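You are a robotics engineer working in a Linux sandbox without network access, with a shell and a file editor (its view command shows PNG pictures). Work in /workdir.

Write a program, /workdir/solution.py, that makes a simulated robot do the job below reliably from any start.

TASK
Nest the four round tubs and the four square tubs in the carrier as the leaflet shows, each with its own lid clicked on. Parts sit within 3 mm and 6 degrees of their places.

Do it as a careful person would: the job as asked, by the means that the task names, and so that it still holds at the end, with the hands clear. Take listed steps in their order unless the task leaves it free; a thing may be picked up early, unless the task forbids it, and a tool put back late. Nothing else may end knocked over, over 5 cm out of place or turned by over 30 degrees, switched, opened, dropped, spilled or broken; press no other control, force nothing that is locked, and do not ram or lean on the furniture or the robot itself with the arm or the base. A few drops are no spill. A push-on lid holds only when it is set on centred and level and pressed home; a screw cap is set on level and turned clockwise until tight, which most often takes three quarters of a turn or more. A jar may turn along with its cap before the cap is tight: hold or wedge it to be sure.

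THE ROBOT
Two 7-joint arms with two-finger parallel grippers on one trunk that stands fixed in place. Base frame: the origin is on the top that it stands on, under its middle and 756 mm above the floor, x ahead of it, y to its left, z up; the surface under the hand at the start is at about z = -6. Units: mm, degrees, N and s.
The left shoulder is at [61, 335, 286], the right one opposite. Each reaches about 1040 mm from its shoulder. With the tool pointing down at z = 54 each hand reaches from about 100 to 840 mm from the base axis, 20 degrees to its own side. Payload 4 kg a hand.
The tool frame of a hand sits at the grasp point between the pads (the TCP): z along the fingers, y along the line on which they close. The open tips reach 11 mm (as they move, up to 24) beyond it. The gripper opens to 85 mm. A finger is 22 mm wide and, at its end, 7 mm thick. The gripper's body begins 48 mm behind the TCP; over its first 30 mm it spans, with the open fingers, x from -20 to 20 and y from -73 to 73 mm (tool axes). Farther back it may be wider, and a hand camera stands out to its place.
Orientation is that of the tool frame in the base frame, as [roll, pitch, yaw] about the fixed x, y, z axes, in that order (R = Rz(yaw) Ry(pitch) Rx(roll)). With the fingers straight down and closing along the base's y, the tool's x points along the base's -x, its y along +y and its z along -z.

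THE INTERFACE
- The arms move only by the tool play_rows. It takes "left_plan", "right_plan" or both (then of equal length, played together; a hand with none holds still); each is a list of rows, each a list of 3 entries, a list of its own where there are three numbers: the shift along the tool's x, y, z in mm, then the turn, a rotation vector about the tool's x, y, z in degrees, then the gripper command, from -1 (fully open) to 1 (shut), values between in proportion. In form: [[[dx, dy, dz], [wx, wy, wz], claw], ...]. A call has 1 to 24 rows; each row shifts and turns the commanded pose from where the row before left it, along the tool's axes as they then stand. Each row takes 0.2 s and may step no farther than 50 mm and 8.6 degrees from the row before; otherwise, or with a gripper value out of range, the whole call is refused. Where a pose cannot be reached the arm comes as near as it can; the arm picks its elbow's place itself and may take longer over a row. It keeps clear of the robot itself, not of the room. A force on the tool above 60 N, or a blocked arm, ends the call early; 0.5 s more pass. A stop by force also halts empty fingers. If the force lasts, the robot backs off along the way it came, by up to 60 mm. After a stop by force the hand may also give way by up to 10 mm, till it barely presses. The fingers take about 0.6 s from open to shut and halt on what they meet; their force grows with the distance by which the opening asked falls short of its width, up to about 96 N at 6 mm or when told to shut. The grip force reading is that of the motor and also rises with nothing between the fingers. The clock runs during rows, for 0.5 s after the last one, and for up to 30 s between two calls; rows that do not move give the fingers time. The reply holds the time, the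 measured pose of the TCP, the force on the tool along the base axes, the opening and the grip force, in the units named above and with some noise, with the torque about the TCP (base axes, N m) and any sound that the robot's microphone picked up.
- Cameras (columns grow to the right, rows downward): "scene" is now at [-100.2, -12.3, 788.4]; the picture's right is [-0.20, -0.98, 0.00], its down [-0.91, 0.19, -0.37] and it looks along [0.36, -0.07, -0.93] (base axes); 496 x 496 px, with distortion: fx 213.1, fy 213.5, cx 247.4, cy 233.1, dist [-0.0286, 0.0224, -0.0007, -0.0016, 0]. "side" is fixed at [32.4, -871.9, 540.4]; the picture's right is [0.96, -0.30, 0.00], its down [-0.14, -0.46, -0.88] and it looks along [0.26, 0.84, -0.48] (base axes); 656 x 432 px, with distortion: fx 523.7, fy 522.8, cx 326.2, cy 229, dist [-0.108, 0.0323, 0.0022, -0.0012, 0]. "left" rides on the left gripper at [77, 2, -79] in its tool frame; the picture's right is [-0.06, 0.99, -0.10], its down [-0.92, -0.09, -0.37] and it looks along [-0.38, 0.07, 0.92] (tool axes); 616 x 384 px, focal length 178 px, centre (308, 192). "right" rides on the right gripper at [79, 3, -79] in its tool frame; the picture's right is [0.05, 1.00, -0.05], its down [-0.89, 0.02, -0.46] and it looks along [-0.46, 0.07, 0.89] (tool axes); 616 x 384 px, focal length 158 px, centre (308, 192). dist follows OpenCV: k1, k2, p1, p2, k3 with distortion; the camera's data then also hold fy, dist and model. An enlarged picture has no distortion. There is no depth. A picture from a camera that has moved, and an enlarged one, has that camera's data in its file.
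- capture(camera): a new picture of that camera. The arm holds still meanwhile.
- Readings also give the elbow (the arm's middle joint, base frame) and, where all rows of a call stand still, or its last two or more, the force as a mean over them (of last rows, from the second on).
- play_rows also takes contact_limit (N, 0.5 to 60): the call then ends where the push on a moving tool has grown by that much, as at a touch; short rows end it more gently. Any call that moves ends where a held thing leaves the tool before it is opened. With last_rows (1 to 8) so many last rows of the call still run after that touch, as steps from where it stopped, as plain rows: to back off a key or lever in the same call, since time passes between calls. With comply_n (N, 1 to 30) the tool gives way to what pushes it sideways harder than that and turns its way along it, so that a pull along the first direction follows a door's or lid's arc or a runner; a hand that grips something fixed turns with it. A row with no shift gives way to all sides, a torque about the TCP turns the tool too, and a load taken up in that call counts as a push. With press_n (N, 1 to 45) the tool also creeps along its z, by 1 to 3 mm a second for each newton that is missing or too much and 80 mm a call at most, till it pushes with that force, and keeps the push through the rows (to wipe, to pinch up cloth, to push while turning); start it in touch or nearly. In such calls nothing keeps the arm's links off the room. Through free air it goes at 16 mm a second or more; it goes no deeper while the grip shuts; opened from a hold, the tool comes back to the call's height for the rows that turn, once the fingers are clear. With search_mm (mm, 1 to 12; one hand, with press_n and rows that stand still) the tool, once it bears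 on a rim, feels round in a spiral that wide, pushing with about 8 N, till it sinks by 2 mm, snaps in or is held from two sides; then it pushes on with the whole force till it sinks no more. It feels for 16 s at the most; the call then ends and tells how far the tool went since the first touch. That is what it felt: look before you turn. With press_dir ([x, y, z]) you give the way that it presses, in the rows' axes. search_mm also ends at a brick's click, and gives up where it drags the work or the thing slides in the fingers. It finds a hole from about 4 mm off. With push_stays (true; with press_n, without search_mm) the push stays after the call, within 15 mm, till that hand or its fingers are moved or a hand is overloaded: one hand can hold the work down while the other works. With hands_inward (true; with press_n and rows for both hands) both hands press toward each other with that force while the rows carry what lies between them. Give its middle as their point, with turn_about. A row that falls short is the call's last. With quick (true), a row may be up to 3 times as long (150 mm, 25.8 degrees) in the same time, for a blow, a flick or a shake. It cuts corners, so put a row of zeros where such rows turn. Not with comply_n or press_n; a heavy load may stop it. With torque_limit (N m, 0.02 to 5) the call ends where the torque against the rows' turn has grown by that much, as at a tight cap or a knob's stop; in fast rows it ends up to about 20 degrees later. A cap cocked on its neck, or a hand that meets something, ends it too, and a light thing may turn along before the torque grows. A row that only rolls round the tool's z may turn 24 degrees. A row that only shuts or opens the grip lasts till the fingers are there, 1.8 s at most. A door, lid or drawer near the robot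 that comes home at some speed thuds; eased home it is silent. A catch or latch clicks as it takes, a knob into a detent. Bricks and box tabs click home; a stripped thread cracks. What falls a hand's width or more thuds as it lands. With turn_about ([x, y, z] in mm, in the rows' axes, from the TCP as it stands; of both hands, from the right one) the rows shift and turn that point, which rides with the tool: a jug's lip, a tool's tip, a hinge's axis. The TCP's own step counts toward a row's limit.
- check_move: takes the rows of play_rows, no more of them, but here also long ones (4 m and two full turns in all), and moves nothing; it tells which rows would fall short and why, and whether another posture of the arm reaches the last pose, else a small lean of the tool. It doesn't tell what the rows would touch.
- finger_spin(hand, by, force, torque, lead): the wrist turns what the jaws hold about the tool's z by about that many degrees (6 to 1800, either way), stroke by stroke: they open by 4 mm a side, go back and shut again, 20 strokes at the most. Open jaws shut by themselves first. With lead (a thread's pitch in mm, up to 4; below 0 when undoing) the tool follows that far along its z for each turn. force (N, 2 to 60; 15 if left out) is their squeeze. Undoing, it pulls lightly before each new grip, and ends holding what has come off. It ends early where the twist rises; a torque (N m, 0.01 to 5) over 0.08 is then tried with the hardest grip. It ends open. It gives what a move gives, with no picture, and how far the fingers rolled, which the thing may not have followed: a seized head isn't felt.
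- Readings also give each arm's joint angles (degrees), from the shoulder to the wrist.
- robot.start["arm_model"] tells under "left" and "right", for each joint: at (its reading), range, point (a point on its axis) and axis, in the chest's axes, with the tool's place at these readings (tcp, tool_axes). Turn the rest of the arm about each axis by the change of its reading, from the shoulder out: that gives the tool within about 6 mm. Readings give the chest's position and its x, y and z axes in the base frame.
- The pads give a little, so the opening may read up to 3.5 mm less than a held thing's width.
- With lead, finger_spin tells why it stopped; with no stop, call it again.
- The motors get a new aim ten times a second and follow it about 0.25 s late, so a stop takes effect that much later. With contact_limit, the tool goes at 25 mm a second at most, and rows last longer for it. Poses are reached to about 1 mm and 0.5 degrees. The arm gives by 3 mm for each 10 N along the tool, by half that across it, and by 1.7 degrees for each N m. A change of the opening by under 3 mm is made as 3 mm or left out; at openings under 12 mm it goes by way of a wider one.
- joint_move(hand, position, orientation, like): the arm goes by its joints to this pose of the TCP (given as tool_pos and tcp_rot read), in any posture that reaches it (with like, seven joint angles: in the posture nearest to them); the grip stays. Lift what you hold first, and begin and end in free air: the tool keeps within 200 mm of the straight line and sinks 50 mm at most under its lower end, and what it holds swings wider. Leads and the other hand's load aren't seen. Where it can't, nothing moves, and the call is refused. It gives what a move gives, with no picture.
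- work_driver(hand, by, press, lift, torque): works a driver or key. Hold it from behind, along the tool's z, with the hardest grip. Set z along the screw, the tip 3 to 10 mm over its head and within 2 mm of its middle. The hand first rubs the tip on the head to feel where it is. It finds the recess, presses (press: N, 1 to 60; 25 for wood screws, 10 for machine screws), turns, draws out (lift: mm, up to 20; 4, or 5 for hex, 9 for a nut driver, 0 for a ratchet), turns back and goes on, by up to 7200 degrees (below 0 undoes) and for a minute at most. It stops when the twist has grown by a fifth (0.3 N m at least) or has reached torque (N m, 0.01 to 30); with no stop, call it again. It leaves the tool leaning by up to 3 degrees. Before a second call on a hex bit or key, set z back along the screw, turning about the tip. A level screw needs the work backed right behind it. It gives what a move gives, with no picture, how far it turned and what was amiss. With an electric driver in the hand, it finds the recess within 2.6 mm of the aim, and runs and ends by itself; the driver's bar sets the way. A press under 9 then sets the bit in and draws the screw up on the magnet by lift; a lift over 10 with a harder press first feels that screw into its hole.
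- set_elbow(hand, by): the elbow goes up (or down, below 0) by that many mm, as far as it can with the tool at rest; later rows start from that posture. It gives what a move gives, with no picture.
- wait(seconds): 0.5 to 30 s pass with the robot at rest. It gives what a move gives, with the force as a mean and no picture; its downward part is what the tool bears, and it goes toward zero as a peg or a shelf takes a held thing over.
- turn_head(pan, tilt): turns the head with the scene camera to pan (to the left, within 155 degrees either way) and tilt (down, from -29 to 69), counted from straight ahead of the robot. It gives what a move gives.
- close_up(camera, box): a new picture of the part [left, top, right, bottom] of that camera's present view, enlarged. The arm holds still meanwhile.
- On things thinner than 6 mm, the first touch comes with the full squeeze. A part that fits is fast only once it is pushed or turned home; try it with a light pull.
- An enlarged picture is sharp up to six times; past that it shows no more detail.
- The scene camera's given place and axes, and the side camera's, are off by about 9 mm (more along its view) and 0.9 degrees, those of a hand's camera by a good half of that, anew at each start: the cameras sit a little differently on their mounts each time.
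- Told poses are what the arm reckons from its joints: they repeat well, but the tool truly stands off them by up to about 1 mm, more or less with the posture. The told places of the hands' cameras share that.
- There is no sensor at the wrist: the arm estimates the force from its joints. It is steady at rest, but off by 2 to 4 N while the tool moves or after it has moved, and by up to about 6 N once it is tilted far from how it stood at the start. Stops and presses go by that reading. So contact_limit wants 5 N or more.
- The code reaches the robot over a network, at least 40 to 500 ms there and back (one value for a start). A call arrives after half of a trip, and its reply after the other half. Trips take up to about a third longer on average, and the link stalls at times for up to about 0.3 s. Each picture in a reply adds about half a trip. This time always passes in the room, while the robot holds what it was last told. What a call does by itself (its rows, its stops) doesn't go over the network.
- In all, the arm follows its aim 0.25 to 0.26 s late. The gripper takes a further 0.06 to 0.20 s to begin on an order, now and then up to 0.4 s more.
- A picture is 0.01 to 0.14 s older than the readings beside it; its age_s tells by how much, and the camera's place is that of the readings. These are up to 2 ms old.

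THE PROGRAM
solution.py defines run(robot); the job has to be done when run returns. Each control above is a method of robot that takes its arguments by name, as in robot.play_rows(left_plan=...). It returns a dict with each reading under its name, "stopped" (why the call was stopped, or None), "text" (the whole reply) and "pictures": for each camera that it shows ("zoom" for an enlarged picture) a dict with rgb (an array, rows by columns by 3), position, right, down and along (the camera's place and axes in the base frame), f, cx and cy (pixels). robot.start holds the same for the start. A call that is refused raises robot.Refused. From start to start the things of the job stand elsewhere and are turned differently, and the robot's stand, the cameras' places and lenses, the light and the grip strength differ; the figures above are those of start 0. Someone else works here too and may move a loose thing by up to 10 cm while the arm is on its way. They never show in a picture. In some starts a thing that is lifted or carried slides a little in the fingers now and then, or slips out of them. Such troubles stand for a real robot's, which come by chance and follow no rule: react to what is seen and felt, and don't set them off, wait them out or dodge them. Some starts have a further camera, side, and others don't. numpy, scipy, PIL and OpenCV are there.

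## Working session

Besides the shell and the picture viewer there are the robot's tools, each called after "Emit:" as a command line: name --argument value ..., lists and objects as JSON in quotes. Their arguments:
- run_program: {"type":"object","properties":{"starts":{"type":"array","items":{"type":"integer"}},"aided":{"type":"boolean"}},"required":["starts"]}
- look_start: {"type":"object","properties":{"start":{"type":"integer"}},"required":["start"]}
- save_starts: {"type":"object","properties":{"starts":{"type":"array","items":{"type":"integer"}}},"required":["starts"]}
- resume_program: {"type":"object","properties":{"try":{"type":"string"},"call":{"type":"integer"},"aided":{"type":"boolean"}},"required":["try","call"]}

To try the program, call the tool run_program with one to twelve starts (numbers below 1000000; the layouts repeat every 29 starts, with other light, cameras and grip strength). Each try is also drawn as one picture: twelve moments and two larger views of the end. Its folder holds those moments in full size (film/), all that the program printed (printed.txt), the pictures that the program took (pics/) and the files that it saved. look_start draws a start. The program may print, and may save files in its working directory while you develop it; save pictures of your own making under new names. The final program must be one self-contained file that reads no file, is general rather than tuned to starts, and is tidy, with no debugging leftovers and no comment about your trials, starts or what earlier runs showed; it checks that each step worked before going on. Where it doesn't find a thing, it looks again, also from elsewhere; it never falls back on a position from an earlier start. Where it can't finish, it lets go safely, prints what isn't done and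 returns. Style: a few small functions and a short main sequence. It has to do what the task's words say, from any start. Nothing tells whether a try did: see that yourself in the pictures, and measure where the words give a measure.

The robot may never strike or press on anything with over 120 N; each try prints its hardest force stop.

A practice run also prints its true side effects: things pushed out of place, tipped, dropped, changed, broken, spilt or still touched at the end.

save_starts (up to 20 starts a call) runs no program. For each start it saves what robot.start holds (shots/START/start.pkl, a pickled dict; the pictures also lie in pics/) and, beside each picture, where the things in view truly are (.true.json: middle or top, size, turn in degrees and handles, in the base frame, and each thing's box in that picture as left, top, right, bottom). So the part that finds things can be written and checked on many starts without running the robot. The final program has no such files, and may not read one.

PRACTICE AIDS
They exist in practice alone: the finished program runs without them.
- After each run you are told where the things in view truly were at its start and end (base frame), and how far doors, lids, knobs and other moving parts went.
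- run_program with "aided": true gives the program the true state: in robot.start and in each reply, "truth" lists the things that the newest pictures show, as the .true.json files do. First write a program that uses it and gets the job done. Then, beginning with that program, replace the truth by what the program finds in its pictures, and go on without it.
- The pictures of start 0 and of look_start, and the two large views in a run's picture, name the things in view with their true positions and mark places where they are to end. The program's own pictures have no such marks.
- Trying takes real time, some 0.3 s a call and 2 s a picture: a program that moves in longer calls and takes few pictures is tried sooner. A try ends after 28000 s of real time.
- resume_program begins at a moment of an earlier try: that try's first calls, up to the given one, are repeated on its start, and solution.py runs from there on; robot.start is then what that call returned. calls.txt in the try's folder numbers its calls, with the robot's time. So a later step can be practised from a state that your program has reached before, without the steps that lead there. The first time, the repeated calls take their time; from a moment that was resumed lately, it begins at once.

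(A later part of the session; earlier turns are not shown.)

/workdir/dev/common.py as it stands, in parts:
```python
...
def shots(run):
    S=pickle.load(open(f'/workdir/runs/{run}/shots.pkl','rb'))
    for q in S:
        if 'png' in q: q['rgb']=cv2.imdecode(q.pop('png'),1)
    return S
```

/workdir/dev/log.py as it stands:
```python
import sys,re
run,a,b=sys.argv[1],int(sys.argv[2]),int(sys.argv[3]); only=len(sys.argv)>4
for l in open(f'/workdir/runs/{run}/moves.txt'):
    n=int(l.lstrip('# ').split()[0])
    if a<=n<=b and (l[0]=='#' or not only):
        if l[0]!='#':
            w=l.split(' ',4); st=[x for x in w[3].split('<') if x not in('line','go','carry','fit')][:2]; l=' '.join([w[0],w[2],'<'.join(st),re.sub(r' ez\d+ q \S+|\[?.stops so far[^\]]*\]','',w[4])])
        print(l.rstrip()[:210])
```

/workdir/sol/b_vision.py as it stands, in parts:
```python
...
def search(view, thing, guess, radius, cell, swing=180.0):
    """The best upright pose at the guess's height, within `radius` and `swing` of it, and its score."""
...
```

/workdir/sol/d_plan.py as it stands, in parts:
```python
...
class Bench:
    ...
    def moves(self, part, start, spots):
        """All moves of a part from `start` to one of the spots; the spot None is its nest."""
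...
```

View /workdir/view/a.png

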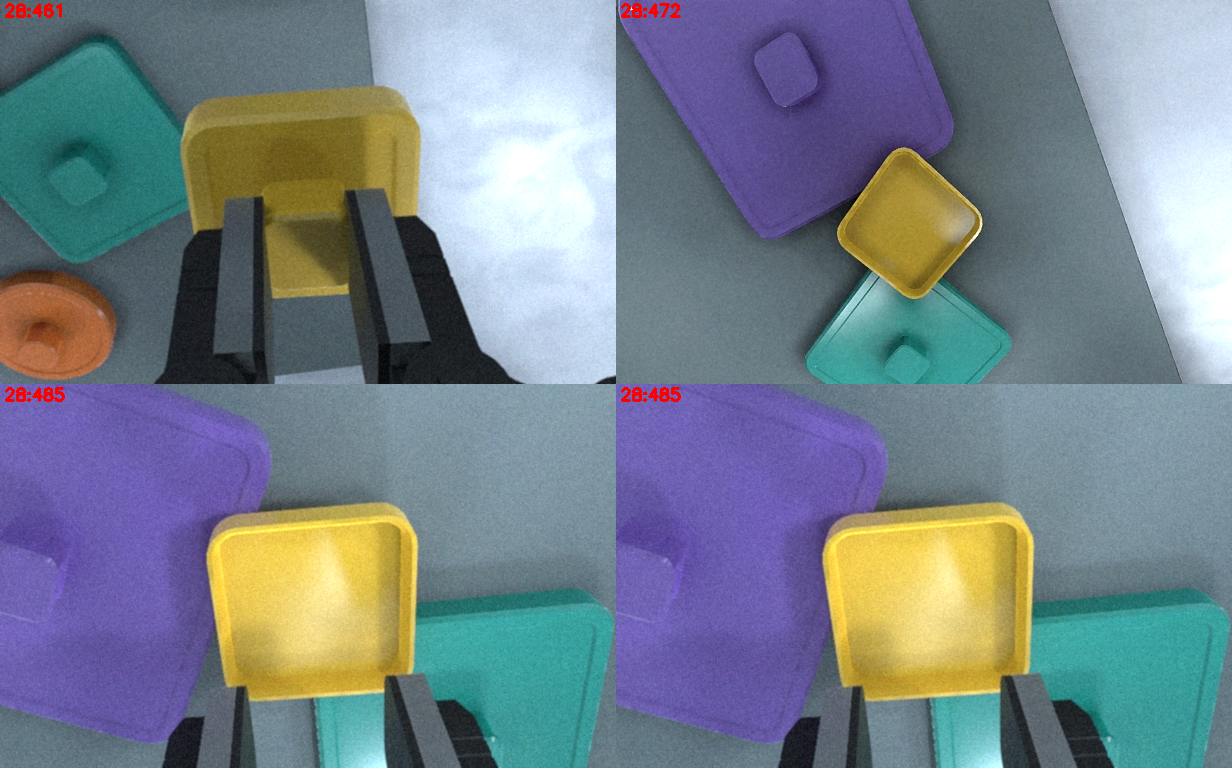

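```bash
cd /workdir; cat runs/018_start26/printed.txt | cut -c1-200; grep -n "TROUBLE" runs/018_start26/moves.txt | head -3; n=$(grep "TROUBLE" runs/018_start26/moves.txt | head -1 | awk '{print $2}'); awk -v n=$n '{k=($1=="#")?$2:$1; if(k>=n-16&&k<=n-4)print}' runs/018_start26/moves.txt | cut -c1-420; ls runs/018_start21
```

```text
! 539 l ['line', 'settle'] hed as far as the arm can: row 3 (row 3: the arm would meet the other arm; short by 17.0 mm and 0.0 degrees)']
! 540 l ['line', 'settle'] hed as far as the arm can: row 1 (row 1: the arm would meet the other arm; short by 34.0 mm and 0.0 degrees)']
! 541 l ['line', 'settle'] hed as far as the arm can: row 1 (row 1: the arm would meet the other arm; short by 34.0 mm and 0.0 degrees)']
! 542 l ['line', 'settle'] hed as far as the arm can: row 1 (row 1: the arm would meet the other arm; short by 34.0 mm and 0.0 degrees)']
small square lid: the left hand does not get to its place
small square lid: the left hand does not get to its place
small square lid: the left hand does not get to its place
small square lid: the left hand does not get to its place
small square lid: the left hand does not get to its place
small square lid: the left hand does not get to its place
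Stopped, small square lid: too many mishaps. Not done: small square lid, medium square lid, medium round lid, large square lid, large round lid
END 0.1 221.7z-56 0.1 307.8z-40 0.9 0.9 1.9 1.9 0.1 0.9 272.3z-40a9 0.9 305.2z-24 0.1 0.1
real 1182 cpu 53 pics 145
666:# 545 TROUBLE small square lid the left hand does not get to its place
710:# 577 TROUBLE small square lid the left hand does not get to its place
754:# 609 TROUBLE small square lid the left hand does not get to its place
529 776.4 r line<lift<let_go<put_in<carry<fit<<lambda><persist [412.2,-87.9,100.1] [-179.6,-0.2,28.7] F[-0.1,0.7,0.4] w25.5 ez538 q -106/-52/-107/106/-56/67/47 ([412,-88,52.0],-166,0) 
530 778.5 r line<rise<travel<go<peer<centre<fit<<lambda><persi [412.5,-87.7,172.2] [-179.7,-0.2,28.7] F[-1.4,-0.5,0.2] w25.5 ez570 q -103/-47/-101/101/-48/75/42 ([412,-88,52.0],-166,0) 
531 779.6 r travel<go<peer<centre<fit<<lambda><persist [342.9,-125.4,174.6] [180,0,28.1] F[1,1.4,-0.4] w25.5 ez599 q -93/-41/-94/114/-44/69/44 ([412,-88,52.0],-166,0) 
# 532 nest large round tub 0.62 0.87 resid [-0.1,0.1] right at[412.6,-87.7,38.3] ERR[-0.4,0.3,-0.7]
# 532 nest medium round tub 0.62 1.83 resid [-0.2,0.2] right at[412.4,-88.0,31.9] ERR[-0.6,-0.0,-1.1]
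# 532 nest small round lid 0.85 -2.29 resid [-0.3,-0.1] right at[412.0,-87.8,51.0] ERR[0.0,0.2,-1.0]
# 532 error small round lid [-0.5,0.1] 0.00
# 532 error small round lid [-0.5,0.1] 0.00
# 532 error small round lid [-0.5,0.1] 0.00
# 532 error small round lid [-0.5,0.1] 0.00
# 532 move small square lid 5.57 left 0 -2.32 -1.45 False
533 782.2 r line<rise<travel<make_room<carry<fit<<lambda><pers [343.3,-124.2,329.8] [179.8,-0.1,28.1] F[-1.7,-0.1,-0.9] w25.5 ez642 q -85/-31/-82/95/-31/90/32 ([177,-362,27.0],178,0) 
534 787.8 r travel<make_room<carry<fit<<lambda><persist [60.8,-590.7,331.1] [179.8,0.2,-90.1] F[-0.1,0.7,-0.7] w25.5 ez704 q -110/-6/-18/107/-2/79/3 ([177,-362,27.0],178,0) 
535 789.8 r unwind<make_room<carry<fit<<lambda><persist [60.9,-590.5,331.2] [179.8,0.1,-89.9] F[-0.1,-0.1,0.3] w25.5 ez704 q -92/-6/-2/108/0/78/0 ([177,-362,27.0],178,0) 
536 791.0 l jaws<loosen<pick_up<carry<fit<<lambda><persist [190.6,555.9,330.7] [-179.9,0,59.5] F[-0.5,1,-0.1] w25.5 ez704 q -61/-6/-1/108/0/78/1 ([177,-362,27.0],178,0) 
537 796.6 l travel<go<pick_up<carry<fit<<lambda><persist [182.6,-84.3,331.0] [-179.7,0.2,16.7] F[-1.2,1.5,0.2] w25.5 ez596 q -63/-42/-88/80/-42/99/-48 ([177,-362,27.0],178,0) 
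538 799.9 l travel<go<pick_up<carry<fit<<lambda><persist [179.1,-294.5,331.8] [179.8,0.1,-2.3] F[0.4,0.1,-0.5] w25.5 ez509 q -95/-57/-112/16/-61/116/-66 ([177,-362,27.0],178,0) 
539 801.3 l line<settle<travel<go<pick_up<carry<fit<<lambda><p [177.5,-323.9,234.0] [180,0.1,-2.2] F[0.4,-0.1,-1.0] w25.5 ez468 q -90/-64/-110/27/-61/105/-61 ([177,-362,27.0],178,0) ['left hand out of reach,approached as far as the arm can: row 3 (row 3: the arm would meet the other arm; short by 17.0 mm and 0.0 degrees)']
540 802.3 l line<settle<travel<go<pick_up<carry<fit<<lambda><p [177.6,-323.8,234.4] [180,0.1,-2.2] F[0.4,0,-0.8] w25.5 ez469 q -90/-63/-110/28/-61/105/-61 ([177,-362,27.0],178,0) ['left hand out of reach,approached as far as the arm can: row 1 (row 1: the arm would meet the other arm; short by 34.0 mm and 0.0 degrees)']
541 803.2 l line<settle<travel<go<pick_up<carry<fit<<lambda><p [177.6,-323.8,234.3] [180,0.1,-2.2] F[0.3,0,-1.0] w25.5 ez469 q -90/-63/-110/28/-61/105/-61 ([177,-362,27.0],178,0) ['left hand out of reach,approached as far as the arm can: row 1 (row 1: the arm would meet the other arm; short by 34.0 mm and 0.0 degrees)']
calls.txt
film
film.png
moves.txt
pics
printed.txt
shots.pkl
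solution.py
```

```bash
cd /workdir && cat > dev/posts.py <<'E'
import re,glob,numpy as np,collections
near=[];bad=collections.OrderedDict()
for f in sorted(glob.glob('runs/01[4-9]*/moves.txt')+glob.glob('runs/0[2-9]*/moves.txt')):
    best=None
    for l in open(f):
        m=re.match(r'(\d+) \S+ ([lr]) (\S+) \[(.*?)\] \[(.*?)\].* q (\S+)',l)
        if not m: continue
        p=np.array(eval(m[4])); s=1 if m[2]=='l' else -1
        d=np.hypot(p[0]-61,p[1]+s*333); 
        w=re.search(r'\(row \d+: ([^;]*);',l)
        if w: bad.setdefault((f.split('/')[1],m[2],w[1]),(m[1],m[3][:34],m[4],m[5],m[6],round(d)))
        elif best is None or d<best[0]: best=(round(d),f.split('/')[1],m[1],m[2],m[4],m[5])
    if best: near.append(best)
for b in sorted(near)[:8]: print(b)
for k,v in bad.items(): print(*k,*v)
E
python3 dev/posts.py
```

```text
(119, '018_start27', '234', 'l', '136,-241.1,118.3', '179.9,0.1,0.0')
(121, '018_start26', '570', 'l', '176.3,-294.8,333.1', '179.7,0.1,-2.0')
(136, '015_start3', '346', 'r', '196,319.6,73.8', '-180,0.3,-15.0')
(136, '018_start23', '461', 'r', '184.5,390.8,174.6', '-179.8,-6.2,96.7')
(141, '018_start25', '325', 'l', '199.3,-358.2,332.4', '179.8,-11.9,-90.0')
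(143, '018_start19', '645', 'r', '203.9,337.5,99.9', '-179.8,0.4,-6.7')
(143, '018_start35', '34', 'r', '203.8,327.4,255.0', '-179.8,-0.2,-2.1')
(148, '018_start21', '293', 'l', '208,-349,192.2', '-180,0,-4.4')
018_start26 l the arm would meet the other arm 539 line<settle<travel<go<pick_up<carr 177.5,-323.9,234.0 180,0.1,-2.2 -90/-64/-110/27/-61/105/-61 117
018_start39 l joint 1,7 at its end (1 is at the shoulder) 144 travel<go<overviews<survey<persist 125.3,519.7,264.8 179.6,-0.1,-27.6 175/-50/-46/124/-34/95/175 855
```

```bash
cd /workdir && cut -c1-170 runs/018_start39/moves.txt | sed -E 's/ F\[[^]]*\] w[0-9.]+//; s/<calibrate_cam[a-z<]*//; s/<go//' | awk '{k=($1=="#")?$2:$1; if(k>=44)print}' | cut -c1-140 | grep -v "line<rise" | head -110
```

```text
46 79.7 r travel<views_of_carrier [245.8,-196.1,254.8] [-179.9,0.1,118.1] ez701 q -87/10/-127/122/9/64/74  
# 47 cal carrier [4.8,2.4,-6.3,-0.0,0.3,0.0] 0.49 0.93 at[233.6,-168.9,7.6] ERR[0.6,0.1,2.6] a-0.5
48 84.5 r travel<touch_carrier [234.2,-168.6,255.2] [-179.8,0.2,44.9] ez704 q -95/6/-137/121/5/64/0  
49 86.2 r line<settle<travel<touch_carrier [234.5,-168.8,78.3] [179.8,0,45.1] ez678 q -117/-21/-147/142/-29/23/40  
50 91.4 r line<lower<feel_down<touch_carrier [235.1,-168.2,40.2] [179.9,-0.1,45.0] ez653 q -122/-29/-153/144/-53/16/63  ['stopped in 
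51 92.5 r line<lower<feel_down<touch_carrier [235.1,-168.1,40.2] [179.9,-0.1,45.1] ez653 q -122/-29/-153/144/-53/16/63  ['stopped in
# 52 cal carrier [-2.1,-2.4,-4.2,-0.1,-0.2,-0.0] 0.53 0.93 at[232.3,-169.7,4.7] ERR[64.3,-66.7,-0.3] a0.6
# 52 cal carrier [4.7,1.2,-3.8,-0.0,0.3,0.0] 0.49 0.93 at[233.6,-168.9,4.8] ERR[65.6,-65.9,-0.2] a0.5
# 53 see carrier 0.20 at[214.7,-182.8,4.8] ERR[46.7,-79.8,-0.2] a0.2
# 53 TROUBLE calibration the carrier is not where it was
54 97.9 l travel<find_carrier [321.1,330,331.6] [179.8,0.6,-0.3] ez704 q 0/-6/1/108/-0/79/1  
57 103.7 r travel<find_carrier [319.5,-330.4,330.5] [179.9,-0.1,0.0] ez689 q -97/18/-114/107/16/81/-21  
# 58 find carrier 0.74 at[167.9,-101.0,7.0] ERR[-0.1,2.0,2.0] a1.0
59 106.2 r travel<make_room<views_of_carrier [310.8,-397,330.6] [-179.8,0.1,-15.2] ez680 q -105/21/-113/107/20/82/-27  
60 111.9 r unwind<make_room<views_of_carrier [310.7,-397,330.6] [-179.7,0.1,-15.1] ez704 q -26/-6/-9/108/-1/78/2  
61 117.5 l travel<views_of_carrier [198.7,-76.1,331.3] [-179.9,0.3,-146.8] ez681 q 44/21/-39/82/13/82/64  
62 118.3 l travel<views_of_carrier [195.5,-86.4,331.5] [-179.9,0.3,-150.8] ez678 q 46/22/-40/80/14/83/66  
63 119.4 l line<settle<travel<views_of_carrier<calibrate_c [193.6,-87,255.0] [179.8,0,-150.9] ez668 q 46/25/-39/90/16/71/64  
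65 120.7 l travel<views_of_carrier [221.3,-71.4,255.1] [-179.8,-0.4,-150.9] ez671 q 41/24/-39/92/16/69/68  
66 121.9 l line<settle<travel<views_of_carrier<calibrate_c [220.2,-71.9,154.9] [179.9,0,-150.9] ez647 q 44/32/-35/101/22/54/62  
68 125.5 l travel<views_of_carrier [167.7,-101.7,154.9] [-179.9,-0.1,-76.2] ez654 q 65/29/-16/100/10/52/-8  
70 127.1 l travel<views_of_carrier [169.4,0,155.2] [-179.7,-0.3,-90.9] ez685 q 55/19/-21/118/10/45/9  
72 131.1 l travel<views_of_carrier [108.6,-100.2,154.1] [-179.6,0.2,-0.9] ez661 q 83/27/0/102/-0/52/-82  
75 133.8 l travel<views_of_carrier [137.9,-100.7,254.5] [-179.8,-0.1,-1.0] ez680 q 82/20/2/91/-1/68/-78  
# 76 cal carrier [-2.7,-3.2,-2.5,-0.0,-0.1,0.0] 0.56 0.93 at[167.1,-104.0,2.5] ERR[-0.9,-1.0,-2.5] a0.5
78 140.5 l travel<make_room<views_of_carrier [319.6,330.2,328.1] [180,0.4,-0.1] ez700 q 52/-11/44/110/8/79/-10  
79 143.7 l unwind<make_room<views_of_carrier [319.7,330.4,328.4] [-179.9,0.2,-0.1] ez704 q 3/-6/3/108/0/78/-0  
80 146.8 r travel<views_of_carrier [137.2,-98,330.3] [179.9,-0.3,-10.5] ez675 q -13/-22/-57/109/-18/84/-50  
81 147.9 r line<settle<travel<views_of_carrier<calibrate_c [138.5,-99.1,255.1] [179.8,0.4,-10.4] ez683 q -19/-19/-68/120/-19/69/-51  
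83 149.1 r travel<views_of_carrier [107,-92.9,255.0] [-180,-0.4,-10.4] ez671 q -14/-23/-66/120/-22/70/-53  
84 150.5 r line<settle<travel<views_of_carrier<calibrate_c [108.5,-93.5,155.0] [-179.9,0.4,-10.4] ez670 q -38/-23/-94/133/-31/50/-45  
86 154.1 r travel<views_of_carrier [167.3,-103.2,154.7] [179.8,0,64.8] ez694 q -65/-13/-117/132/-17/43/25  
88 155.9 r travel<views_of_carrier [114.7,-137.5,154.9] [-179.8,-0.2,49.7] ez699 q -28/-10/-90/139/-15/42/-0  
90 159.9 r travel<views_of_carrier [212.3,-142.7,155.0] [-179.9,0.1,139.7] ez698 q -80/-11/-119/133/-14/42/111  
93 162.6 r travel<views_of_carrier [189.9,-122.9,254.5] [-179.9,0.3,139.6] ez705 q -68/6/-126/120/6/64/78  
# 94 cal carrier [4.4,-0.8,-0.3,-0.1,0.3,-0.1] 0.54 0.93 at[168.0,-102.5,0.9] ERR[0.0,0.5,-4.1] a0.5
96 171.2 r travel<make_room<touch_carrier [305.3,-383.7,330.4] [179.9,-0.1,-7.7] ez694 q -119/15/-120/108/13/80/-12  
97 172.3 r travel<make_room<touch_carrier [310.6,-396.9,331.2] [180,-0.1,-15.3] ez697 q -122/13/-118/107/12/79/-14  
98 178.1 r unwind<make_room<touch_carrier [310.7,-396.8,331.6] [180,0.1,-15.3] ez704 q -22/-6/-6/108/-1/79/1  
99 181.6 l travel<touch_carrier [167.4,-102.7,328.5] [179.6,0.1,-75.2] ez673 q 49/24/-42/79/15/83/-14  
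100 183.8 l line<settle<travel<touch_carrier [169.1,-102.3,72.2] [-180,-0.1,-75.1] ez607 q 55/41/-32/104/30/44/-27  
101 188.3 l line<lower<feel_down<touch_carrier [169.6,-103.1,40.4] [-180,-0.2,-75.0] ez591 q 57/44/-29/105/32/39/-29  ['stopped in ro
102 189.6 l line<lower<feel_down<touch_carrier [169.6,-103.3,40.4] [-180,-0.2,-75.0] ez591 q 57/44/-29/105/32/39/-29  ['stopped in row 
# 103 cal carrier [-2.5,-2.1,-4.8,-0.0,-0.1,0.0] 0.56 0.93 at[167.1,-104.0,5.0] ERR[-0.9,-1.0,-0.0] a0.5
# 103 cal carrier [4.6,1.0,-4.0,-0.1,0.3,-0.1] 0.55 0.93 at[168.1,-102.5,5.0] ERR[0.1,0.5,-0.0] a0.5
# 104 see carrier 0.56 at[167.3,-104.0,5.0] ERR[-0.7,-1.0,-0.0] a0.5
106 199.3 l travel<make_room<overviews<survey<persist [321.1,329.6,329.0] [179.7,0.2,-0.3] ez704 q 1/-6/1/108/-0/78/1  
107 200.2 l unwind<make_room<overviews<survey<persist [321.3,329.9,328.9] [179.9,0.1,-0.4] ez704 q 1/-6/1/108/0/78/1  
108 205.8 r travel<overviews<survey<persist [262.5,-325,331.3] [179.8,0.2,134.9] ez692 q 4/-15/2/114/1/80/133  
109 207.1 r travel<overviews<survey<persist [259.6,-319.5,331.2] [179.9,-0.1,146.7] ez692 q 7/-15/3/115/1/81/143  
110 208.2 r line<settle<travel<overviews<survey<persist [259.6,-318.7,263.4] [-179.9,0,146.6] ez697 q 7/-12/3/126/1/67/142  
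112 215.0 r travel<overviews<survey<persist [239.7,-418.5,263.8] [-179.9,-0.2,7.0] ez697 q -23/-12/3/126/0/67/33 ([389,-528,25.0],-91,0) 
113 220.6 r travel<overviews<survey<persist [152.5,-507.4,263.6] [180,0.3,-154.2] ez697 q -61/-12/2/126/0/67/-92 ([389,-528,25.0],-91,0) 
114 222.3 r travel<overviews<survey<persist [142.4,-512.4,264.4] [-180,0.4,-173.4] ez697 q -65/-12/1/125/-0/67/-107 ([389,-528,25.0],-91,0) 
116 228.9 r travel<overviews<survey<persist [218.4,-452.9,263.6] [179.9,0.2,-38.2] ez697 q -35/-12/2/125/1/67/-1 ([389,-528,25.0],-91,0) 
118 232.4 r travel<overviews<survey<persist [250.4,-255.1,263.2] [-179.9,-0.5,-82.8] ez661 q -61/-26/-52/124/-21/74/-66 ([389,-528,25.0],-91
120 238.8 r travel<overviews<survey<persist [223.8,-141.1,264.5] [-179.5,-0.1,49.2] ez702 q -16/-7/-56/118/-7/66/12 ([389,-528,25.0],-91,0) 
122 244.9 r travel<overviews<survey<persist [127.6,-108.4,265.6] [180,0.1,175.7] ez699 q 17/-10/-46/120/-8/67/116 ([389,-528,25.0],-91,0) 
125 253.0 r travel<make_room<overviews<survey<persist [297,-303.9,330.1] [-179.7,0.1,20.7] ez699 q -31/-10/-29/110/-5/79/24 ([389,-528,25.0]
126 254.7 r travel<make_room<overviews<survey<persist [320,-330.3,329.9] [179.9,-0.1,0.0] ez703 q -34/-7/-29/108/-3/78/6 ([389,-528,25.0],-9
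127 257.2 r unwind<make_room<overviews<survey<persist [320.2,-330,329.9] [179.9,-0.1,0.0] ez704 q -4/-6/-3/108/-0/78/1 ([389,-528,25.0],-91,
128 260.5 l travel<overviews<survey<persist [49.2,129.7,330.5] [179.8,-0.4,-55.7] ez670 q 26/-24/-40/114/-15/84/-6 ([389,-528,25.0],-91,0) 
129 261.7 l line<settle<travel<overviews<survey<persist [47.9,130.9,263.7] [-179.8,0.3,-55.7] ez679 q 24/-20/-47/124/-16/71/-9 ([389,-528,25
131 265.0 l travel<overviews<survey<persist [225.5,134,262.9] [179.8,-0.1,-50.1] ez706 q 15/-4/-32/118/-2/65/4 ([389,-528,25.0],-91,0) 
133 268.9 l travel<overviews<survey<persist [269.8,323.6,264.0] [179.8,-0.2,-105.2] ez698 q 26/-12/20/125/4/67/97 ([389,-528,25.0],-91,0) 
135 273.1 l travel<overviews<survey<persist [230.6,224.5,264.1] [-179.9,0.3,-162.3] ez696 q 43/-13/9/126/2/67/127 ([389,-528,25.0],-91,0) 
137 275.7 l travel<overviews<survey<persist [218.1,207.6,264.0] [179.7,0.2,-143.3] ez697 q 41/-12/3/125/1/67/104 ([389,-528,25.0],-91,0) 
139 281.4 l travel<overviews<survey<persist [-86.1,194.5,264.4] [179.8,-0.1,-30.0] ez556 q 26/-49/-46/124/-33/94/-32 ([389,-528,25.0],-91,0)
141 288.3 l travel<overviews<survey<persist [-128.2,265.8,264.6] [-180,0,-177.1] ez665 q 83/-25/-50/124/-20/74/53 ([389,-528,25.0],-91,0) 
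142 293.2 l travel<overviews<survey<persist [-139,334.3,264.7] [-179.9,-0.2,60.9] ez689 q 128/-16/-38/124/-11/69/138 ([389,-528,25.0],-91,0)
144 299.0 l travel<overviews<survey<persist [125.3,519.7,264.8] [179.6,-0.1,-27.6] ez550 q 175/-50/-46/124/-34/95/175 ([389,-528,25.0],-91,0
145 299.9 l travel<overviews<survey<persist [125.4,520.7,264.6] [179.7,-0.3,-28.0] ez551 q 175/-50/-47/124/-34/95/175 ([389,-528,25.0],-91,0
146 300.9 l line<settle<travel<overviews<survey<persist [126.5,520.5,264.6] [179.7,-0.2,-28.0] ez550 q 176/-50/-46/124/-34/95/175 ([389,-528
147 301.7 l line<settle<travel<overviews<survey<persist [126.6,521.8,264.6] [179.1,-0.3,-28.5] ez551 q 175/-50/-47/123/-34/95/175 ([389,-528
148 302.6 l line<settle<travel<overviews<survey<persist [128.4,522.3,265.4] [179.2,-0.7,-29.0] ez552 q 175/-50/-48/123/-34/96/175 ([389,-528
149 303.5 l line<settle<travel<overviews<survey<persist [128.2,522.2,265.0] [179.2,-0.7,-28.9] ez552 q 175/-50/-48/123/-34/95/175 ([389,-528
150 304.4 l line<settle<travel<overviews<survey<persist [129.4,522.9,264.8] [179.2,-0.6,-29.4] ez552 q 175/-50/-48/123/-34/96/176 ([389,-528
151 305.3 l line<settle<travel<overviews<survey<persist [130.8,523.7,265.1] [178.7,-0.7,-29.9] ez552 q 175/-50/-48/123/-34/96/175 ([389,-528
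152 306.2 l line<settle<travel<overviews<survey<persist [130.8,523.6,265.1] [178.7,-0.8,-29.9] ez552 q 175/-50/-48/123/-34/96/175 ([389,-528
# 152 TROUBLE survey the left hand does not get to its place
153 311.8 r travel<overviews<survey<persist [259.4,-318.4,329.3] [-179.8,0.3,146.9] ez690 q 22/-16/13/115/4/80/136  
154 312.8 r line<settle<travel<overviews<survey<persist [259.4,-318.8,263.9] [-180,-0.5,146.3] ez696 q 22/-13/16/126/3/67/138  
156 319.7 r travel<overviews<survey<persist [241.2,-419.3,263.5] [-179.8,-0.8,6.8] ez696 q -11/-13/13/126/2/66/30 ([389,-528,25.0],-91,0) 
157 325.2 r travel<overviews<survey<persist [152.9,-507,262.8] [-179.8,0.2,-154.1] ez696 q -50/-13/10/126/2/66/-95 ([389,-528,25.0],-91,0) 
158 326.9 r travel<overviews<survey<persist [143,-512.1,262.6] [-179.8,0.4,-173.7] ez696 q -54/-13/9/126/2/66/-111 ([389,-528,25.0],-91,0) 
160 333.4 r travel<overviews<survey<persist [217.5,-453,263.6] [179.7,0.4,-38.1] ez697 q -22/-13/13/126/3/67/-5 ([389,-528,25.0],-91,0) 
162 336.9 r travel<overviews<survey<persist [249.6,-255.2,264.9] [-179.4,0.1,-82.1] ez679 q -47/-20/-46/124/-16/70/-75 ([389,-528,25.0],-91,
164 343.3 r travel<overviews<survey<persist [224.3,-140.8,264.9] [-179.7,0.2,48.6] ez704 q -8/-6/-50/118/-5/66/8 ([389,-528,25.0],-91,0) 
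166 349.5 r travel<overviews<survey<persist [127.4,-108,265.1] [180,0.4,175.6] ez700 q 22/-10/-42/121/-7/66/114 ([389,-528,25.0],-91,0) 
169 357.5 r travel<make_room<overviews<survey<persist [298.4,-302.6,329.4] [-179.8,0.5,21.2] ez700 q -26/-9/-26/110/-4/79/22 ([389,-528,25.0
170 359.2 r travel<make_room<overviews<survey<persist [321,-329.4,329.3] [-179.8,0.4,0.0] ez704 q -29/-6/-25/107/-3/78/5 ([389,-528,25.0],-9
171 361.4 r unwind<make_room<overviews<survey<persist [320.9,-329.2,329.3] [-179.8,0.3,0.2] ez704 q -2/-6/-2/108/-0/78/1 ([389,-528,25.0],-9
172 363.0 l travel<overviews<survey<persist [130.2,523,264.9] [178.3,-1.3,-29.9] ez554 q 175/-50/-49/122/-34/96/175 ([389,-528,25.0],-91,0) 
173 364.3 l travel<overviews<survey<persist [135.2,522.8,264.7] [178.3,-1.4,-30.4] ez552 q 176/-50/-49/122/-34/96/175 ([389,-528,25.0],-91,0
174 365.2 l travel<overviews<survey<persist [129.7,520.5,264.8] [177.8,-1.5,-30.4] ez555 q 175/-50/-49/122/-33/96/176 ([389,-528,25.0],-91,0
175 368.2 l travel<overviews<survey<persist [123.7,522.2,265.0] [177.4,-2,-31.9] ez568 q 175/-47/-51/122/-32/94/176 ([389,-528,25.0],-91,0) 
176 369.1 l line<settle<travel<overviews<survey<persist [123.7,522.2,264.9] [177.4,-2,-31.9] ez567 q 175/-47/-51/122/-32/94/176 ([389,-528,2
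177 370.0 l line<settle<travel<overviews<survey<persist [123.5,521.3,264.8] [177.4,-2,-31.9] ez568 q 175/-47/-51/122/-32/94/176 ([389,-528,2
178 370.9 l line<settle<travel<overviews<survey<persist [122.3,519.8,264.8] [177,-2.1,-31.9] ez568 q 175/-47/-51/122/-32/94/176 ([389,-528,2
179 371.8 l line<settle<travel<overviews<survey<persist [122.2,518.9,264.7] [176.9,-2.1,-31.9] ez568 q 175/-47/-51/122/-32/94/176 ([389,-528
180 372.7 l line<settle<travel<overviews<survey<persist [121.4,517.7,264.6] [176.6,-2.7,-31.9] ez571 q 175/-47/-51/122/-32/94/176 ([389,-528
181 373.6 l line<settle<travel<overviews<survey<persist [120.6,516.2,264.6] [176.6,-2.7,-31.9] ez573 q 175/-46/-51/122/-31/94/175 ([389,-528
182 374.4 l line<settle<travel<overviews<survey<persist [120.3,515.4,264.6] [176.6,-2.7,-31.9] ez573 q 176/-46/-51/122/-31/94/176 ([389,-528
# 182 TROUBLE survey the left hand does not get to its place
183 380.0 r travel<overviews<survey<persist [259.9,-318.6,329.2] [-179.9,-0.3,146.4] ez691 q 21/-16/13/115/3/81/137  
184 381.1 r line<settle<travel<overviews<survey<persist [260,-319,264.0] [-179.9,0,146.2] ez696 q 21/-13/14/126/3/67/138  
186 387.9 r travel<overviews<survey<persist [240.3,-419,263.7] [-179.7,-0.1,7.3] ez697 q -12/-13/12/126/2/67/30 ([389,-528,25.0],-91,0) 
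187 393.4 r travel<overviews<survey<persist [154.7,-508.1,263.0] [180,0.5,-153.8] ez697 q -50/-12/10/126/2/67/-94 ([389,-528,25.0],-91,0) 
188 395.1 r travel<overviews<survey<persist [143.7,-512.8,263.1] [179.9,0.4,-173.3] ez697 q -54/-12/9/126/2/67/-110 ([389,-528,25.0],-91,0) 
190 401.6 r travel<overviews<survey<persist [218.6,-453,263.6] [179.8,0.2,-37.8] ez697 q -22/-13/12/126/3/67/-5 ([389,-528,25.0],-91,0) 
```

```bash
cd /workdir
cat dev/drift.py | head -30; python3 dev/drift.py 018_start21 018_start35 | cut -c1-230
```

```text
exec(open('/workdir/dev/load.py').read())
# drift.py RUN : offsets (carrier axes) of the nested tubs at each picture after a change
for run in sys.argv[1:]:
    S=pickle.load(open(f'/workdir/runs/{run}/shots.pkl','rb')); sc=true_scale(S[0]['truth']); last=None; print(run)
    for q in S:
        if 'see_nest' not in q['stack']: continue
        T=q['truth']; c=T['tub carrier']; out=[]; P=upright(*c['centre'][:2],0,c['yaw'])
        for sq in (0,1):
            w=apply(P,[(58 if sq else -58)*sc,0,0]); L=np.array(T[Tub(0,sq).name]['centre'])
            for lv in range(4):
                e=(np.array(T[Tub(lv,sq).name]['centre'])-(L if lv else w))[:2]
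                out.append('%+.0f%+.0f'%tuple(e) if abs(e).max()<10 else '    ')
            out.append('|')
        line=' '.join(out).replace('+0',' 0').replace('-0',' 0')+str(c['centre'][:2])
        if line!=last: print('%4d %-18s %s %s'%(q['call'],q['part'],'after ' if 'centre' in q['stack'] else 'before',line))
        last=line
018_start21
 101 large square tub   before                     |                     |[214.0, -195.0]
 114 large square tub   after                      | +1 0                |[214.0, -195.0]
 129 large square tub   after                      | +1 0                |[215.0, -195.0]
 165 large round tub    after  -1 0                | +1-1                |[215.0, -195.0]
 179 large round tub    after   0 0                | +1-1                |[215.0, -195.0]
 210 medium square tub  after   0 0                | +1-1  0+2           |[215.0, -195.0]
 226 medium square tub  after   0 0                | +1-1  0+1           |[215.0, -195.0]
 266 medium round tub   after   0 0 -1-1           | +1-1  0+1           |[215.0, -195.0]
 280 medium round tub   after   0 0 -1 0           | +1-1  0+1           |[215.0, -195.0]
 310 small square tub   after  -1 0  0 0           | +1 0  0 0  0-2      |[215.0, -195.0]
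 328 small square tub   after  -1 0  0 0           | +1-1  0+1  0 0      |[215.0, -195.0]
 363 small round tub    after   0 0 -1 0 -1-2      | +1-1  0+1  0 0      |[215.0, -195.0]
 377 small round tub    after   0 0 -1 0 -1+1      | +1-1  0+1  0 0      |[215.0, -195.0]
 396 small round tub    after   0 0 -1 0 -1 0      | +1-1  0+1  0 0      |[215.0, -195.0]
 426 tiny square tub    after   0 0 -1 0 -1 0      | +1-1  0+1  0 0 -1-3 |[215.0, -195.0]
 436 tiny square tub    after   0 0 -1 0 -1 0      | +1-1  0+1  0 0  0+1 |[215.0, -195.0]
 499 tiny round tub     after   0 0  0 0  0-1  0-1 | +1-1  0+1  0 0  0+1 |[215.0, -195.0]
 511 tiny round tub     after   0 0  0 0  0-1 -1 0 | +1-1  0+1  0 0  0+1 |[215.0, -195.0]
 592 tiny square lid    after   0 0  0 0  0-1 -1 0 | +1-1  0+1  0 0  0 0 |[215.0, -195.0]
 655 tiny round lid     after   0 0  0 0  0-1  0-2 | +1-1  0+1  0 0  0 0 |[215.0, -195.0]
 672 tiny round lid     after   0 0  0 0  0-1  0+1 | +1-1  0+1  0 0  0 0 |[215.0, -195.0]
 718 small square lid   after   0 0  0 0  0-1  0+1 | +1-1  0 0 -1 0 -1 0 |[215.0, -195.0]
 784 small round lid    after   0 0  0-1 -1-2 -1-1 | +1-1  0 0 -1 0 -1 0 |[215.0, -195.0]
 799 small round lid    after   0 0  0-1  0-1 +1 0 | +1-1  0 0 -1 0 -1 0 |[215.0, -195.0]
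 862 medium square lid  after   0 0  0-1  0-1 +1 0 | +1-1 +1+1 +1 0 +1+1 |[215.0, -195.0]
 878 medium square lid  after   0 0  0-1  0-1 +1 0 | +1-1  0+1 -1+1 -1+1 |[215.0, -195.0]
 921 medium round lid   after   0 0 -2-1  0-1  0 0 | +1-1  0+1 -1+1 -1+1 |[215.0, -195.0]
 957 large square lid   after   0 0 -2-1  0-1  0 0 |  0 0  0+1 -1 0 -1 0 |[215.0, -195.0]
1019 large round lid    after  -1-1 -2-1  0-1  0 0 |  0-1  0+1 -1+1 -1+1 |[215.0, -195.0]
018_start35
  97 large round tub    before                     |                     |[274.0, 371.0]
 112 large round tub    after   0+1                |                     |[274.0, 371.0]
 142 large square tub   after   0+1                |  0+1                |[274.0, 371.0]
 169 medium round tub   after   0+1  0 0           |  0+1                |[274.0, 371.0]
 224 medium square tub  after   0+1  0 0           |  0+1 -1-1           |[274.0, 371.0]
 237 medium square tub  after   0+1  0 0           |  0+1  0 0           |[274.0, 371.0]
 268 small round tub    after   0+1  0 0  0+1      |  0+1  0 0           |[274.0, 371.0]
 281 small round tub    after   0+1  0 0  0 0      |  0+1  0 0           |[274.0, 371.0]
 336 small square tub   after   0+1  0 0  0 0      |  0+1  0 0  0 0      |[274.0, 371.0]
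 370 tiny round tub     after   0+1  0 0  0 0 +1+1 |  0+1  0 0  0 0      |[274.0, 371.0]
 403 tiny square tub    after   0+1  0 0  0 0 +1+1 |  0+1  0 0  0 0  0 0 |[274.0, 371.0]
 444 tiny round lid     after   0+1  0 0  0-1 +1-1 |  0+1  0 0  0 0  0 0 |[274.0, 371.0]
 506 tiny square lid    after   0+1  0 0  0-1 +1-1 |  0+1  0 0 -1 0 +1-1 |[274.0, 371.0]
 545 small round lid    after   0+1  0 0  0 0 +1-1 |  0+1  0 0 -1 0 +1-1 |[274.0, 371.0]
 589 small square lid   after   0+1  0 0  0 0 +1-1 |  0+1  0 0  0 0 +1-2 |[274.0, 371.0]
 630 medium round lid   after   0+1 -1 0  0-1 +1-1 |  0+1  0 0  0 0 +1-2 |[274.0, 371.0]
 713 medium square lid  after   0+1 -1 0  0-1 +1-1 | +1+1 -1+2 -1+1  0 0 |[274.0, 371.0]
 729 medium square lid  after   0+1 -1 0  0-1 +1-1 | +1+1  0+1 -1 0 +1-1 |[274.0, 371.0]
 775 large round lid    after  -1 0 -1-1 -1-1  0-1 | +1 0  0+1 -1 0 +1-1 |[274.0, 372.0]
 791 large round lid    after   0 0 -1-1 -1-1  0-2 | +1 0  0+1 -1 0 +1-1 |[274.0, 372.0]
 863 large square lid   after   0 0 -1-1 -1-1  0-2 |  0-1 +1 0  0 0 +2-2 |[274.0, 372.0]
```

```bash
cd /workdir && python3 dev/log.py 018_start21 897 921 | grep -v "error" | cut -c1-170; python3 dev/log.py 018_start21 921 921 x | tail -1;  python3 dev/log.py 018_start21 990 1020 | uniq | cut -c1-170
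```

```text
# 897 held medium round lid 0.61 0.60 0.76 [0.8,1.0,0.2] at[127.8,-112.7,150.7] ERR[0.8,1.3,0.7] TILT1
898 l travel<put_in [156.6,-187.9,178.1] [-179.7,0,-68.7] F[0.4,-0.8,-1.0] w16.1 ([157,-187,149.0],-61,0)
899 l settle<travel [155.5,-189.1,145.0] [-180,-0.6,-68.7] F[0.5,-1.1,1.4] w16.1 ([156,-189,116.0],-61,0)
# 900 held medium round lid 0.62 0.62 1.46 [0.3,0.5,-0.8] at[156.9,-187.6,116.7] ERR[0.9,1.4,0.7]
901 l settle<put_in [156.3,-188.2,132.6] [-180,-0.4,-68.7] F[-0.4,-0.8,-0.8] w16.1 ([156,-188,104.0],-61,0)
902 l lower<feel_down [156.7,-188.7,115.8] [-179.9,-0.5,-68.7] F[0.9,0.9,0.3] w16.1 ([157,-188,87.0],-61,0)
903 l settle<set_on_rim [155.4,-188.3,115.4] [-180,-0.5,-68.7] F[0.9,1,0.4] w16.1 ([156,-188,87.0],-61,0)
904 l settle<set_on_rim [155.5,-188.4,115.8] [-180,-0.5,-68.7] F[0.9,1.1,0.4] w16.1 ([156,-188,87.0],-61,0)
905 l settle<set_on_rim [155.3,-188.6,114.0] [-179.7,-0.1,-68.7] F[0.6,1.3,0.3] w16.1 ([156,-188,85.0],-61,0)
906 l lower<set_on_rim [156.4,-189.1,108.2] [-180,-0.6,-68.7] F[0.2,0.9,-0.3] w16.1 ([156,-189,80.0],-61,0)
907 l press_until_click<click_on [156.3,-189.4,107.0] [-180,-0.6,-68.7] F[1.3,1.1,3.9] w16.1 ([156,-189,78.0],-61,0)
908 l press_until_click<click_on [155.8,-189.2,106.7] [-180,-0.8,-68.7] F[1.7,0.3,7.5] w16.1 ([156,-189,78.0],-61,0)
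909 l press_until_click<click_on [156.1,-188.9,105.6] [-180,-0.8,-68.7] F[-0.1,0.6,12.1] w16.1 ([156,-189,77.0],-61,0) ['heard: snap']
910 l press_until_click<click_on [156.1,-189.2,105.9] [-180,-0.6,-68.7] F[0.1,-0.6,1.7] w16.1 ([156,-189,77.0],-61,0)
# 910 down medium round lid [0.7,-0.4,0.1]
911 l lift<line_up [156,-189,106.6] [-180,-0.6,-68.7] F[0.3,-0.3,0.4] w16.1 ([156,-189,78.0],-61,0)
912 l settle<line_up [156.1,-189.3,106.9] [-180,-0.6,-68.7] F[0.2,-0.3,0.4] w16.1 ([156,-189,78.0],-61,0)
913 l settle<line_up [154.9,-188.9,106.9] [-180,-0.6,-68.7] F[0.4,-0.1,-0.6] w16.1 ([155,-188,78.0],-61,0)
914 l settle<line_up [155,-189,107.1] [-180,-0.6,-68.7] F[0.5,-0.1,-0.6] w16.1 ([155,-189,78.0],-61,0)
915 l settle<line_up [155,-189.3,106.7] [-179.7,-0.2,-68.7] F[0.1,0.4,-1.1] w16.1 ([155,-189,78.0],-61,0)
916 l settle<line_up [155.3,-188.6,106.6] [-179.7,-0.2,-68.7] F[0.5,0,-0.5] w16.1 ([155,-188,78.0],-61,0)
917 l jaws<loosen [155.3,-188.5,106.8] [-180,-0.6,-68.7] F[0.5,0.4,1.5] w26.0 ([155,-188,77.0],-61,0)
918 l lift<let_go [155.4,-188.5,126.8] [-180,-0.7,-68.7] F[-0.8,0.7,0.6] w26.0 ([155,-188,77.0],-61,0)
919 l rise<travel [156.5,-188.6,179.7] [-180,-0.5,-68.7] F[1.3,-1,-0.8] w26.0 ([155,-188,77.0],-61,0)
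920 l travel<peer [127.2,-114.7,180.7] [-180,0.1,-68.2] F[0.6,-0.5,-0.2] w26.0 ([155,-188,77.0],-61,0)
# 921 nest large round tub 0.77 1.80 resid [0.3,0.1] left at[157.1,-187.6,47.5] ERR[0.1,-0.6,0.5]
# 921 nest medium round lid 0.79 0.37 resid [0.4,1.1] left at[155.7,-187.8,77.9] ERR[0.7,0.2,0.9]
# 921 move large square lid 2.14 left 0 -11.71 261.34 False
# 921 move large square lid 2.14 left 0 -11.71 261.34 False
990 l settle<grasp [341.5,39.9,75.9] [180,0,-45.0] F[-0.6,1.2,-0.1] w26.9 ([340,39,31.0],48,0)
991 l lower<feel_down [340.8,40.1,59.1] [-179.9,0,-45.0] F[1.6,1,0.2] w26.9 ([340,39,31.0],48,0)
992 l settle<grasp [341.7,38.8,59.3] [-179.9,0,-44.5] F[2.2,1.1,-1.0] w26.9 ([340,39,31.0],48,0)
993 l settle<grasp [341.7,39.1,59.6] [-179.9,-0.1,-44.5] F[2.3,1.1,-1.2] w26.9 ([340,39,31.0],48,0)
994 l jaws<grasp [341.6,39.1,59.5] [179.8,-0.3,-44.9] F[1.9,0.9,-0.9] w16.1 ([341,40,31.0],48,0)
995 l lift<pick_up [340.9,39.5,75.1] [179.8,-0.3,-44.9] F[0.8,-0.2,-0.6] w16.1 ([341,40,46.0],48,0)
996 l rise<pick_up [341.2,39.8,167.6] [179.8,-0.3,-44.9] F[-2.3,-0.6,-0.6] w16.1 ([341,40,139.0],48,0)
# 997 held large round lid 0.68 0.67 0.50 [1.4,0.9,-0.1] at[342.2,41.0,140.0] ERR[1.2,1.0,1.0]
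998 l rise<travel [340.8,39.2,205.2] [179.8,-0.3,-44.9] F[2.2,0.8,-1.2] w16.1 ([341,39,176.0],48,0)
999 l travel<peer [148.5,-110.7,203.4] [179.9,0.2,-83.5] F[1.9,2.4,-1.5] w16.1 ([148,-110,175.0],9,1)
# 1000 nest large round tub 0.77 2.17 resid [0.0,0.0] left at[157.1,-187.6,47.5] ERR[0.1,-0.6,0.5]
# 1001 held large round lid 0.61 0.61 0.60 [0.9,0.3,0.2] at[150.1,-109.7,176.0] ERR[1.1,0.3,1.0]
1002 l travel<put_in [156.8,-188.4,204.0] [179.8,-0.3,-83.4] F[-1,0.8,0.3] w16.1 ([157,-188,175.0],9,0)
1003 l settle<travel [155.3,-187.5,143.5] [179.7,-0.4,-83.4] F[1.8,2.1,0.1] w16.1 ([155,-188,115.0],9,0)
# 1004 held large round lid 0.59 0.60 0.93 [0.5,0.1,-0.4] at[156.8,-186.9,115.6] ERR[1.8,0.1,0.6]
1005 l settle<put_in [156,-187.7,132.9] [179.6,-0.3,-83.4] F[1.1,2.7,0.2] w16.1 ([156,-187,104.0],9,0)
1006 l lower<feel_down [156.1,-187.9,133.9] [179.7,-0.4,-83.4] F[1,2.4,0.2] w16.1 ([156,-188,105.0],9,0)
1007 l settle<set_on_rim [156.2,-188.2,132.0] [179.7,-0.3,-83.4] F[1.6,2.4,1.0] w16.1 ([156,-188,103.0],9,0)
1008 l settle<set_on_rim [156,-188.1,131.3] [179.7,-0.3,-83.4] F[2.4,2.9,0.8] w16.1 ([156,-188,102.0],9,0)
1009 l lower<set_on_rim [155.9,-188,124.6] [179.7,-0.3,-83.4] F[2.8,1.2,-0.1] w16.1 ([156,-188,96.0],9,0)
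1010 l press_until_click<click_on [156.5,-188,123.8] [179.7,-0.4,-83.4] F[2.7,2,3.7] w16.1 ([156,-188,95.0],9,0)
1011 l press_until_click<click_on [156.3,-187.4,122.6] [179.8,-0.5,-83.4] F[2.2,2.2,5.5] w16.1 ([156,-187,94.0],10,0) ['heard: snap']
1012 l press_until_click<click_on [156.4,-188.2,122.9] [179.8,-0.2,-83.4] F[1.9,2.6,0.3] w16.1 ([156,-188,94.0],10,0)
# 1012 down large round lid [0.6,0.0,0.5]
1013 l lift<line_up [155.6,-187.5,123.2] [179.9,-0.2,-83.4] F[1.8,1.8,-2.1] w16.1 ([155,-187,94.0],10,0)
1014 l settle<line_up [155.8,-188.1,123.5] [179.9,-0.2,-83.4] F[2.2,1.9,-2.2] w16.1 ([156,-188,95.0],10,0)
1015 l jaws<loosen [155.4,-188.8,124.9] [179.9,-0.4,-83.4] F[3.1,0.2,-0.3] w26.5 ([156,-188,94.0],10,0)
1016 l lift<let_go [155.8,-188.5,145.0] [179.9,-0.4,-83.4] F[1.3,0.3,-3.1] w26.5 ([156,-188,94.0],10,0)
1017 l rise<travel [155.9,-188.5,179.4] [179.9,-0.4,-83.4] F[0.8,1.2,-0.3] w26.5 ([156,-188,94.0],10,0)
1018 l travel<peer [147.9,-110.1,179.9] [-179.8,0,-83.5] F[-0.1,0.5,-0.1] w26.5 ([156,-188,94.0],10,0)
# 1019 nest large round lid 0.79 0.95 resid [0.8,0.9] left at[156.4,-188.3,94.7] ERR[0.4,-0.3,0.7]
# 1019 error large round lid [-0.6,-0.7] -0.00
1020 l rise<clear_hands [148.5,-110.1,260.3] [-179.8,-0.1,-83.4] F[-1.3,1,-2.1] w26.5
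```

```bash
cd /workdir && python3 -c "
import pickle
S=pickle.load(open('runs/018_start21/shots.pkl','rb'))
q=[s for s in S if s['call']==921][0]
for n in ('medium round lid','medium round tub','large round tub','tub carrier'): print(q['truth'][n])
"; ls runs/018_start21/pics | tail -5
```

```text
{'name': 'medium round lid', 'centre': [155.0, -188.0, 77.0], 'size': [78.0, 78.0, 22.0], 'yaw': -61.0, 'tilt': 0, 'foot_top_z': [66.0, 88.0]}
{'name': 'medium round tub', 'centre': [155.0, -188.0, 41.0], 'size': [73.0, 73.0, 66.0], 'yaw': 138.0, 'tilt': 0, 'foot_top_z': [8.0, 73.0]}
{'name': 'large round tub', 'centre': [157.0, -187.0, 47.0], 'size': [89.0, 89.0, 86.0], 'yaw': 37.0, 'tilt': 0, 'foot_top_z': [5.0, 90.0]}
{'name': 'tub carrier', 'centre': [215.0, -195.0, 12.0], 'size': [231.0, 115.0, 24.0], 'yaw': -8.0, 'tilt': 0, 'foot_top_z': [0.0, 24.0]}
994_zoom.png
995_zoom.json
995_zoom.png
998_zoom.json
998_zoom.png
```

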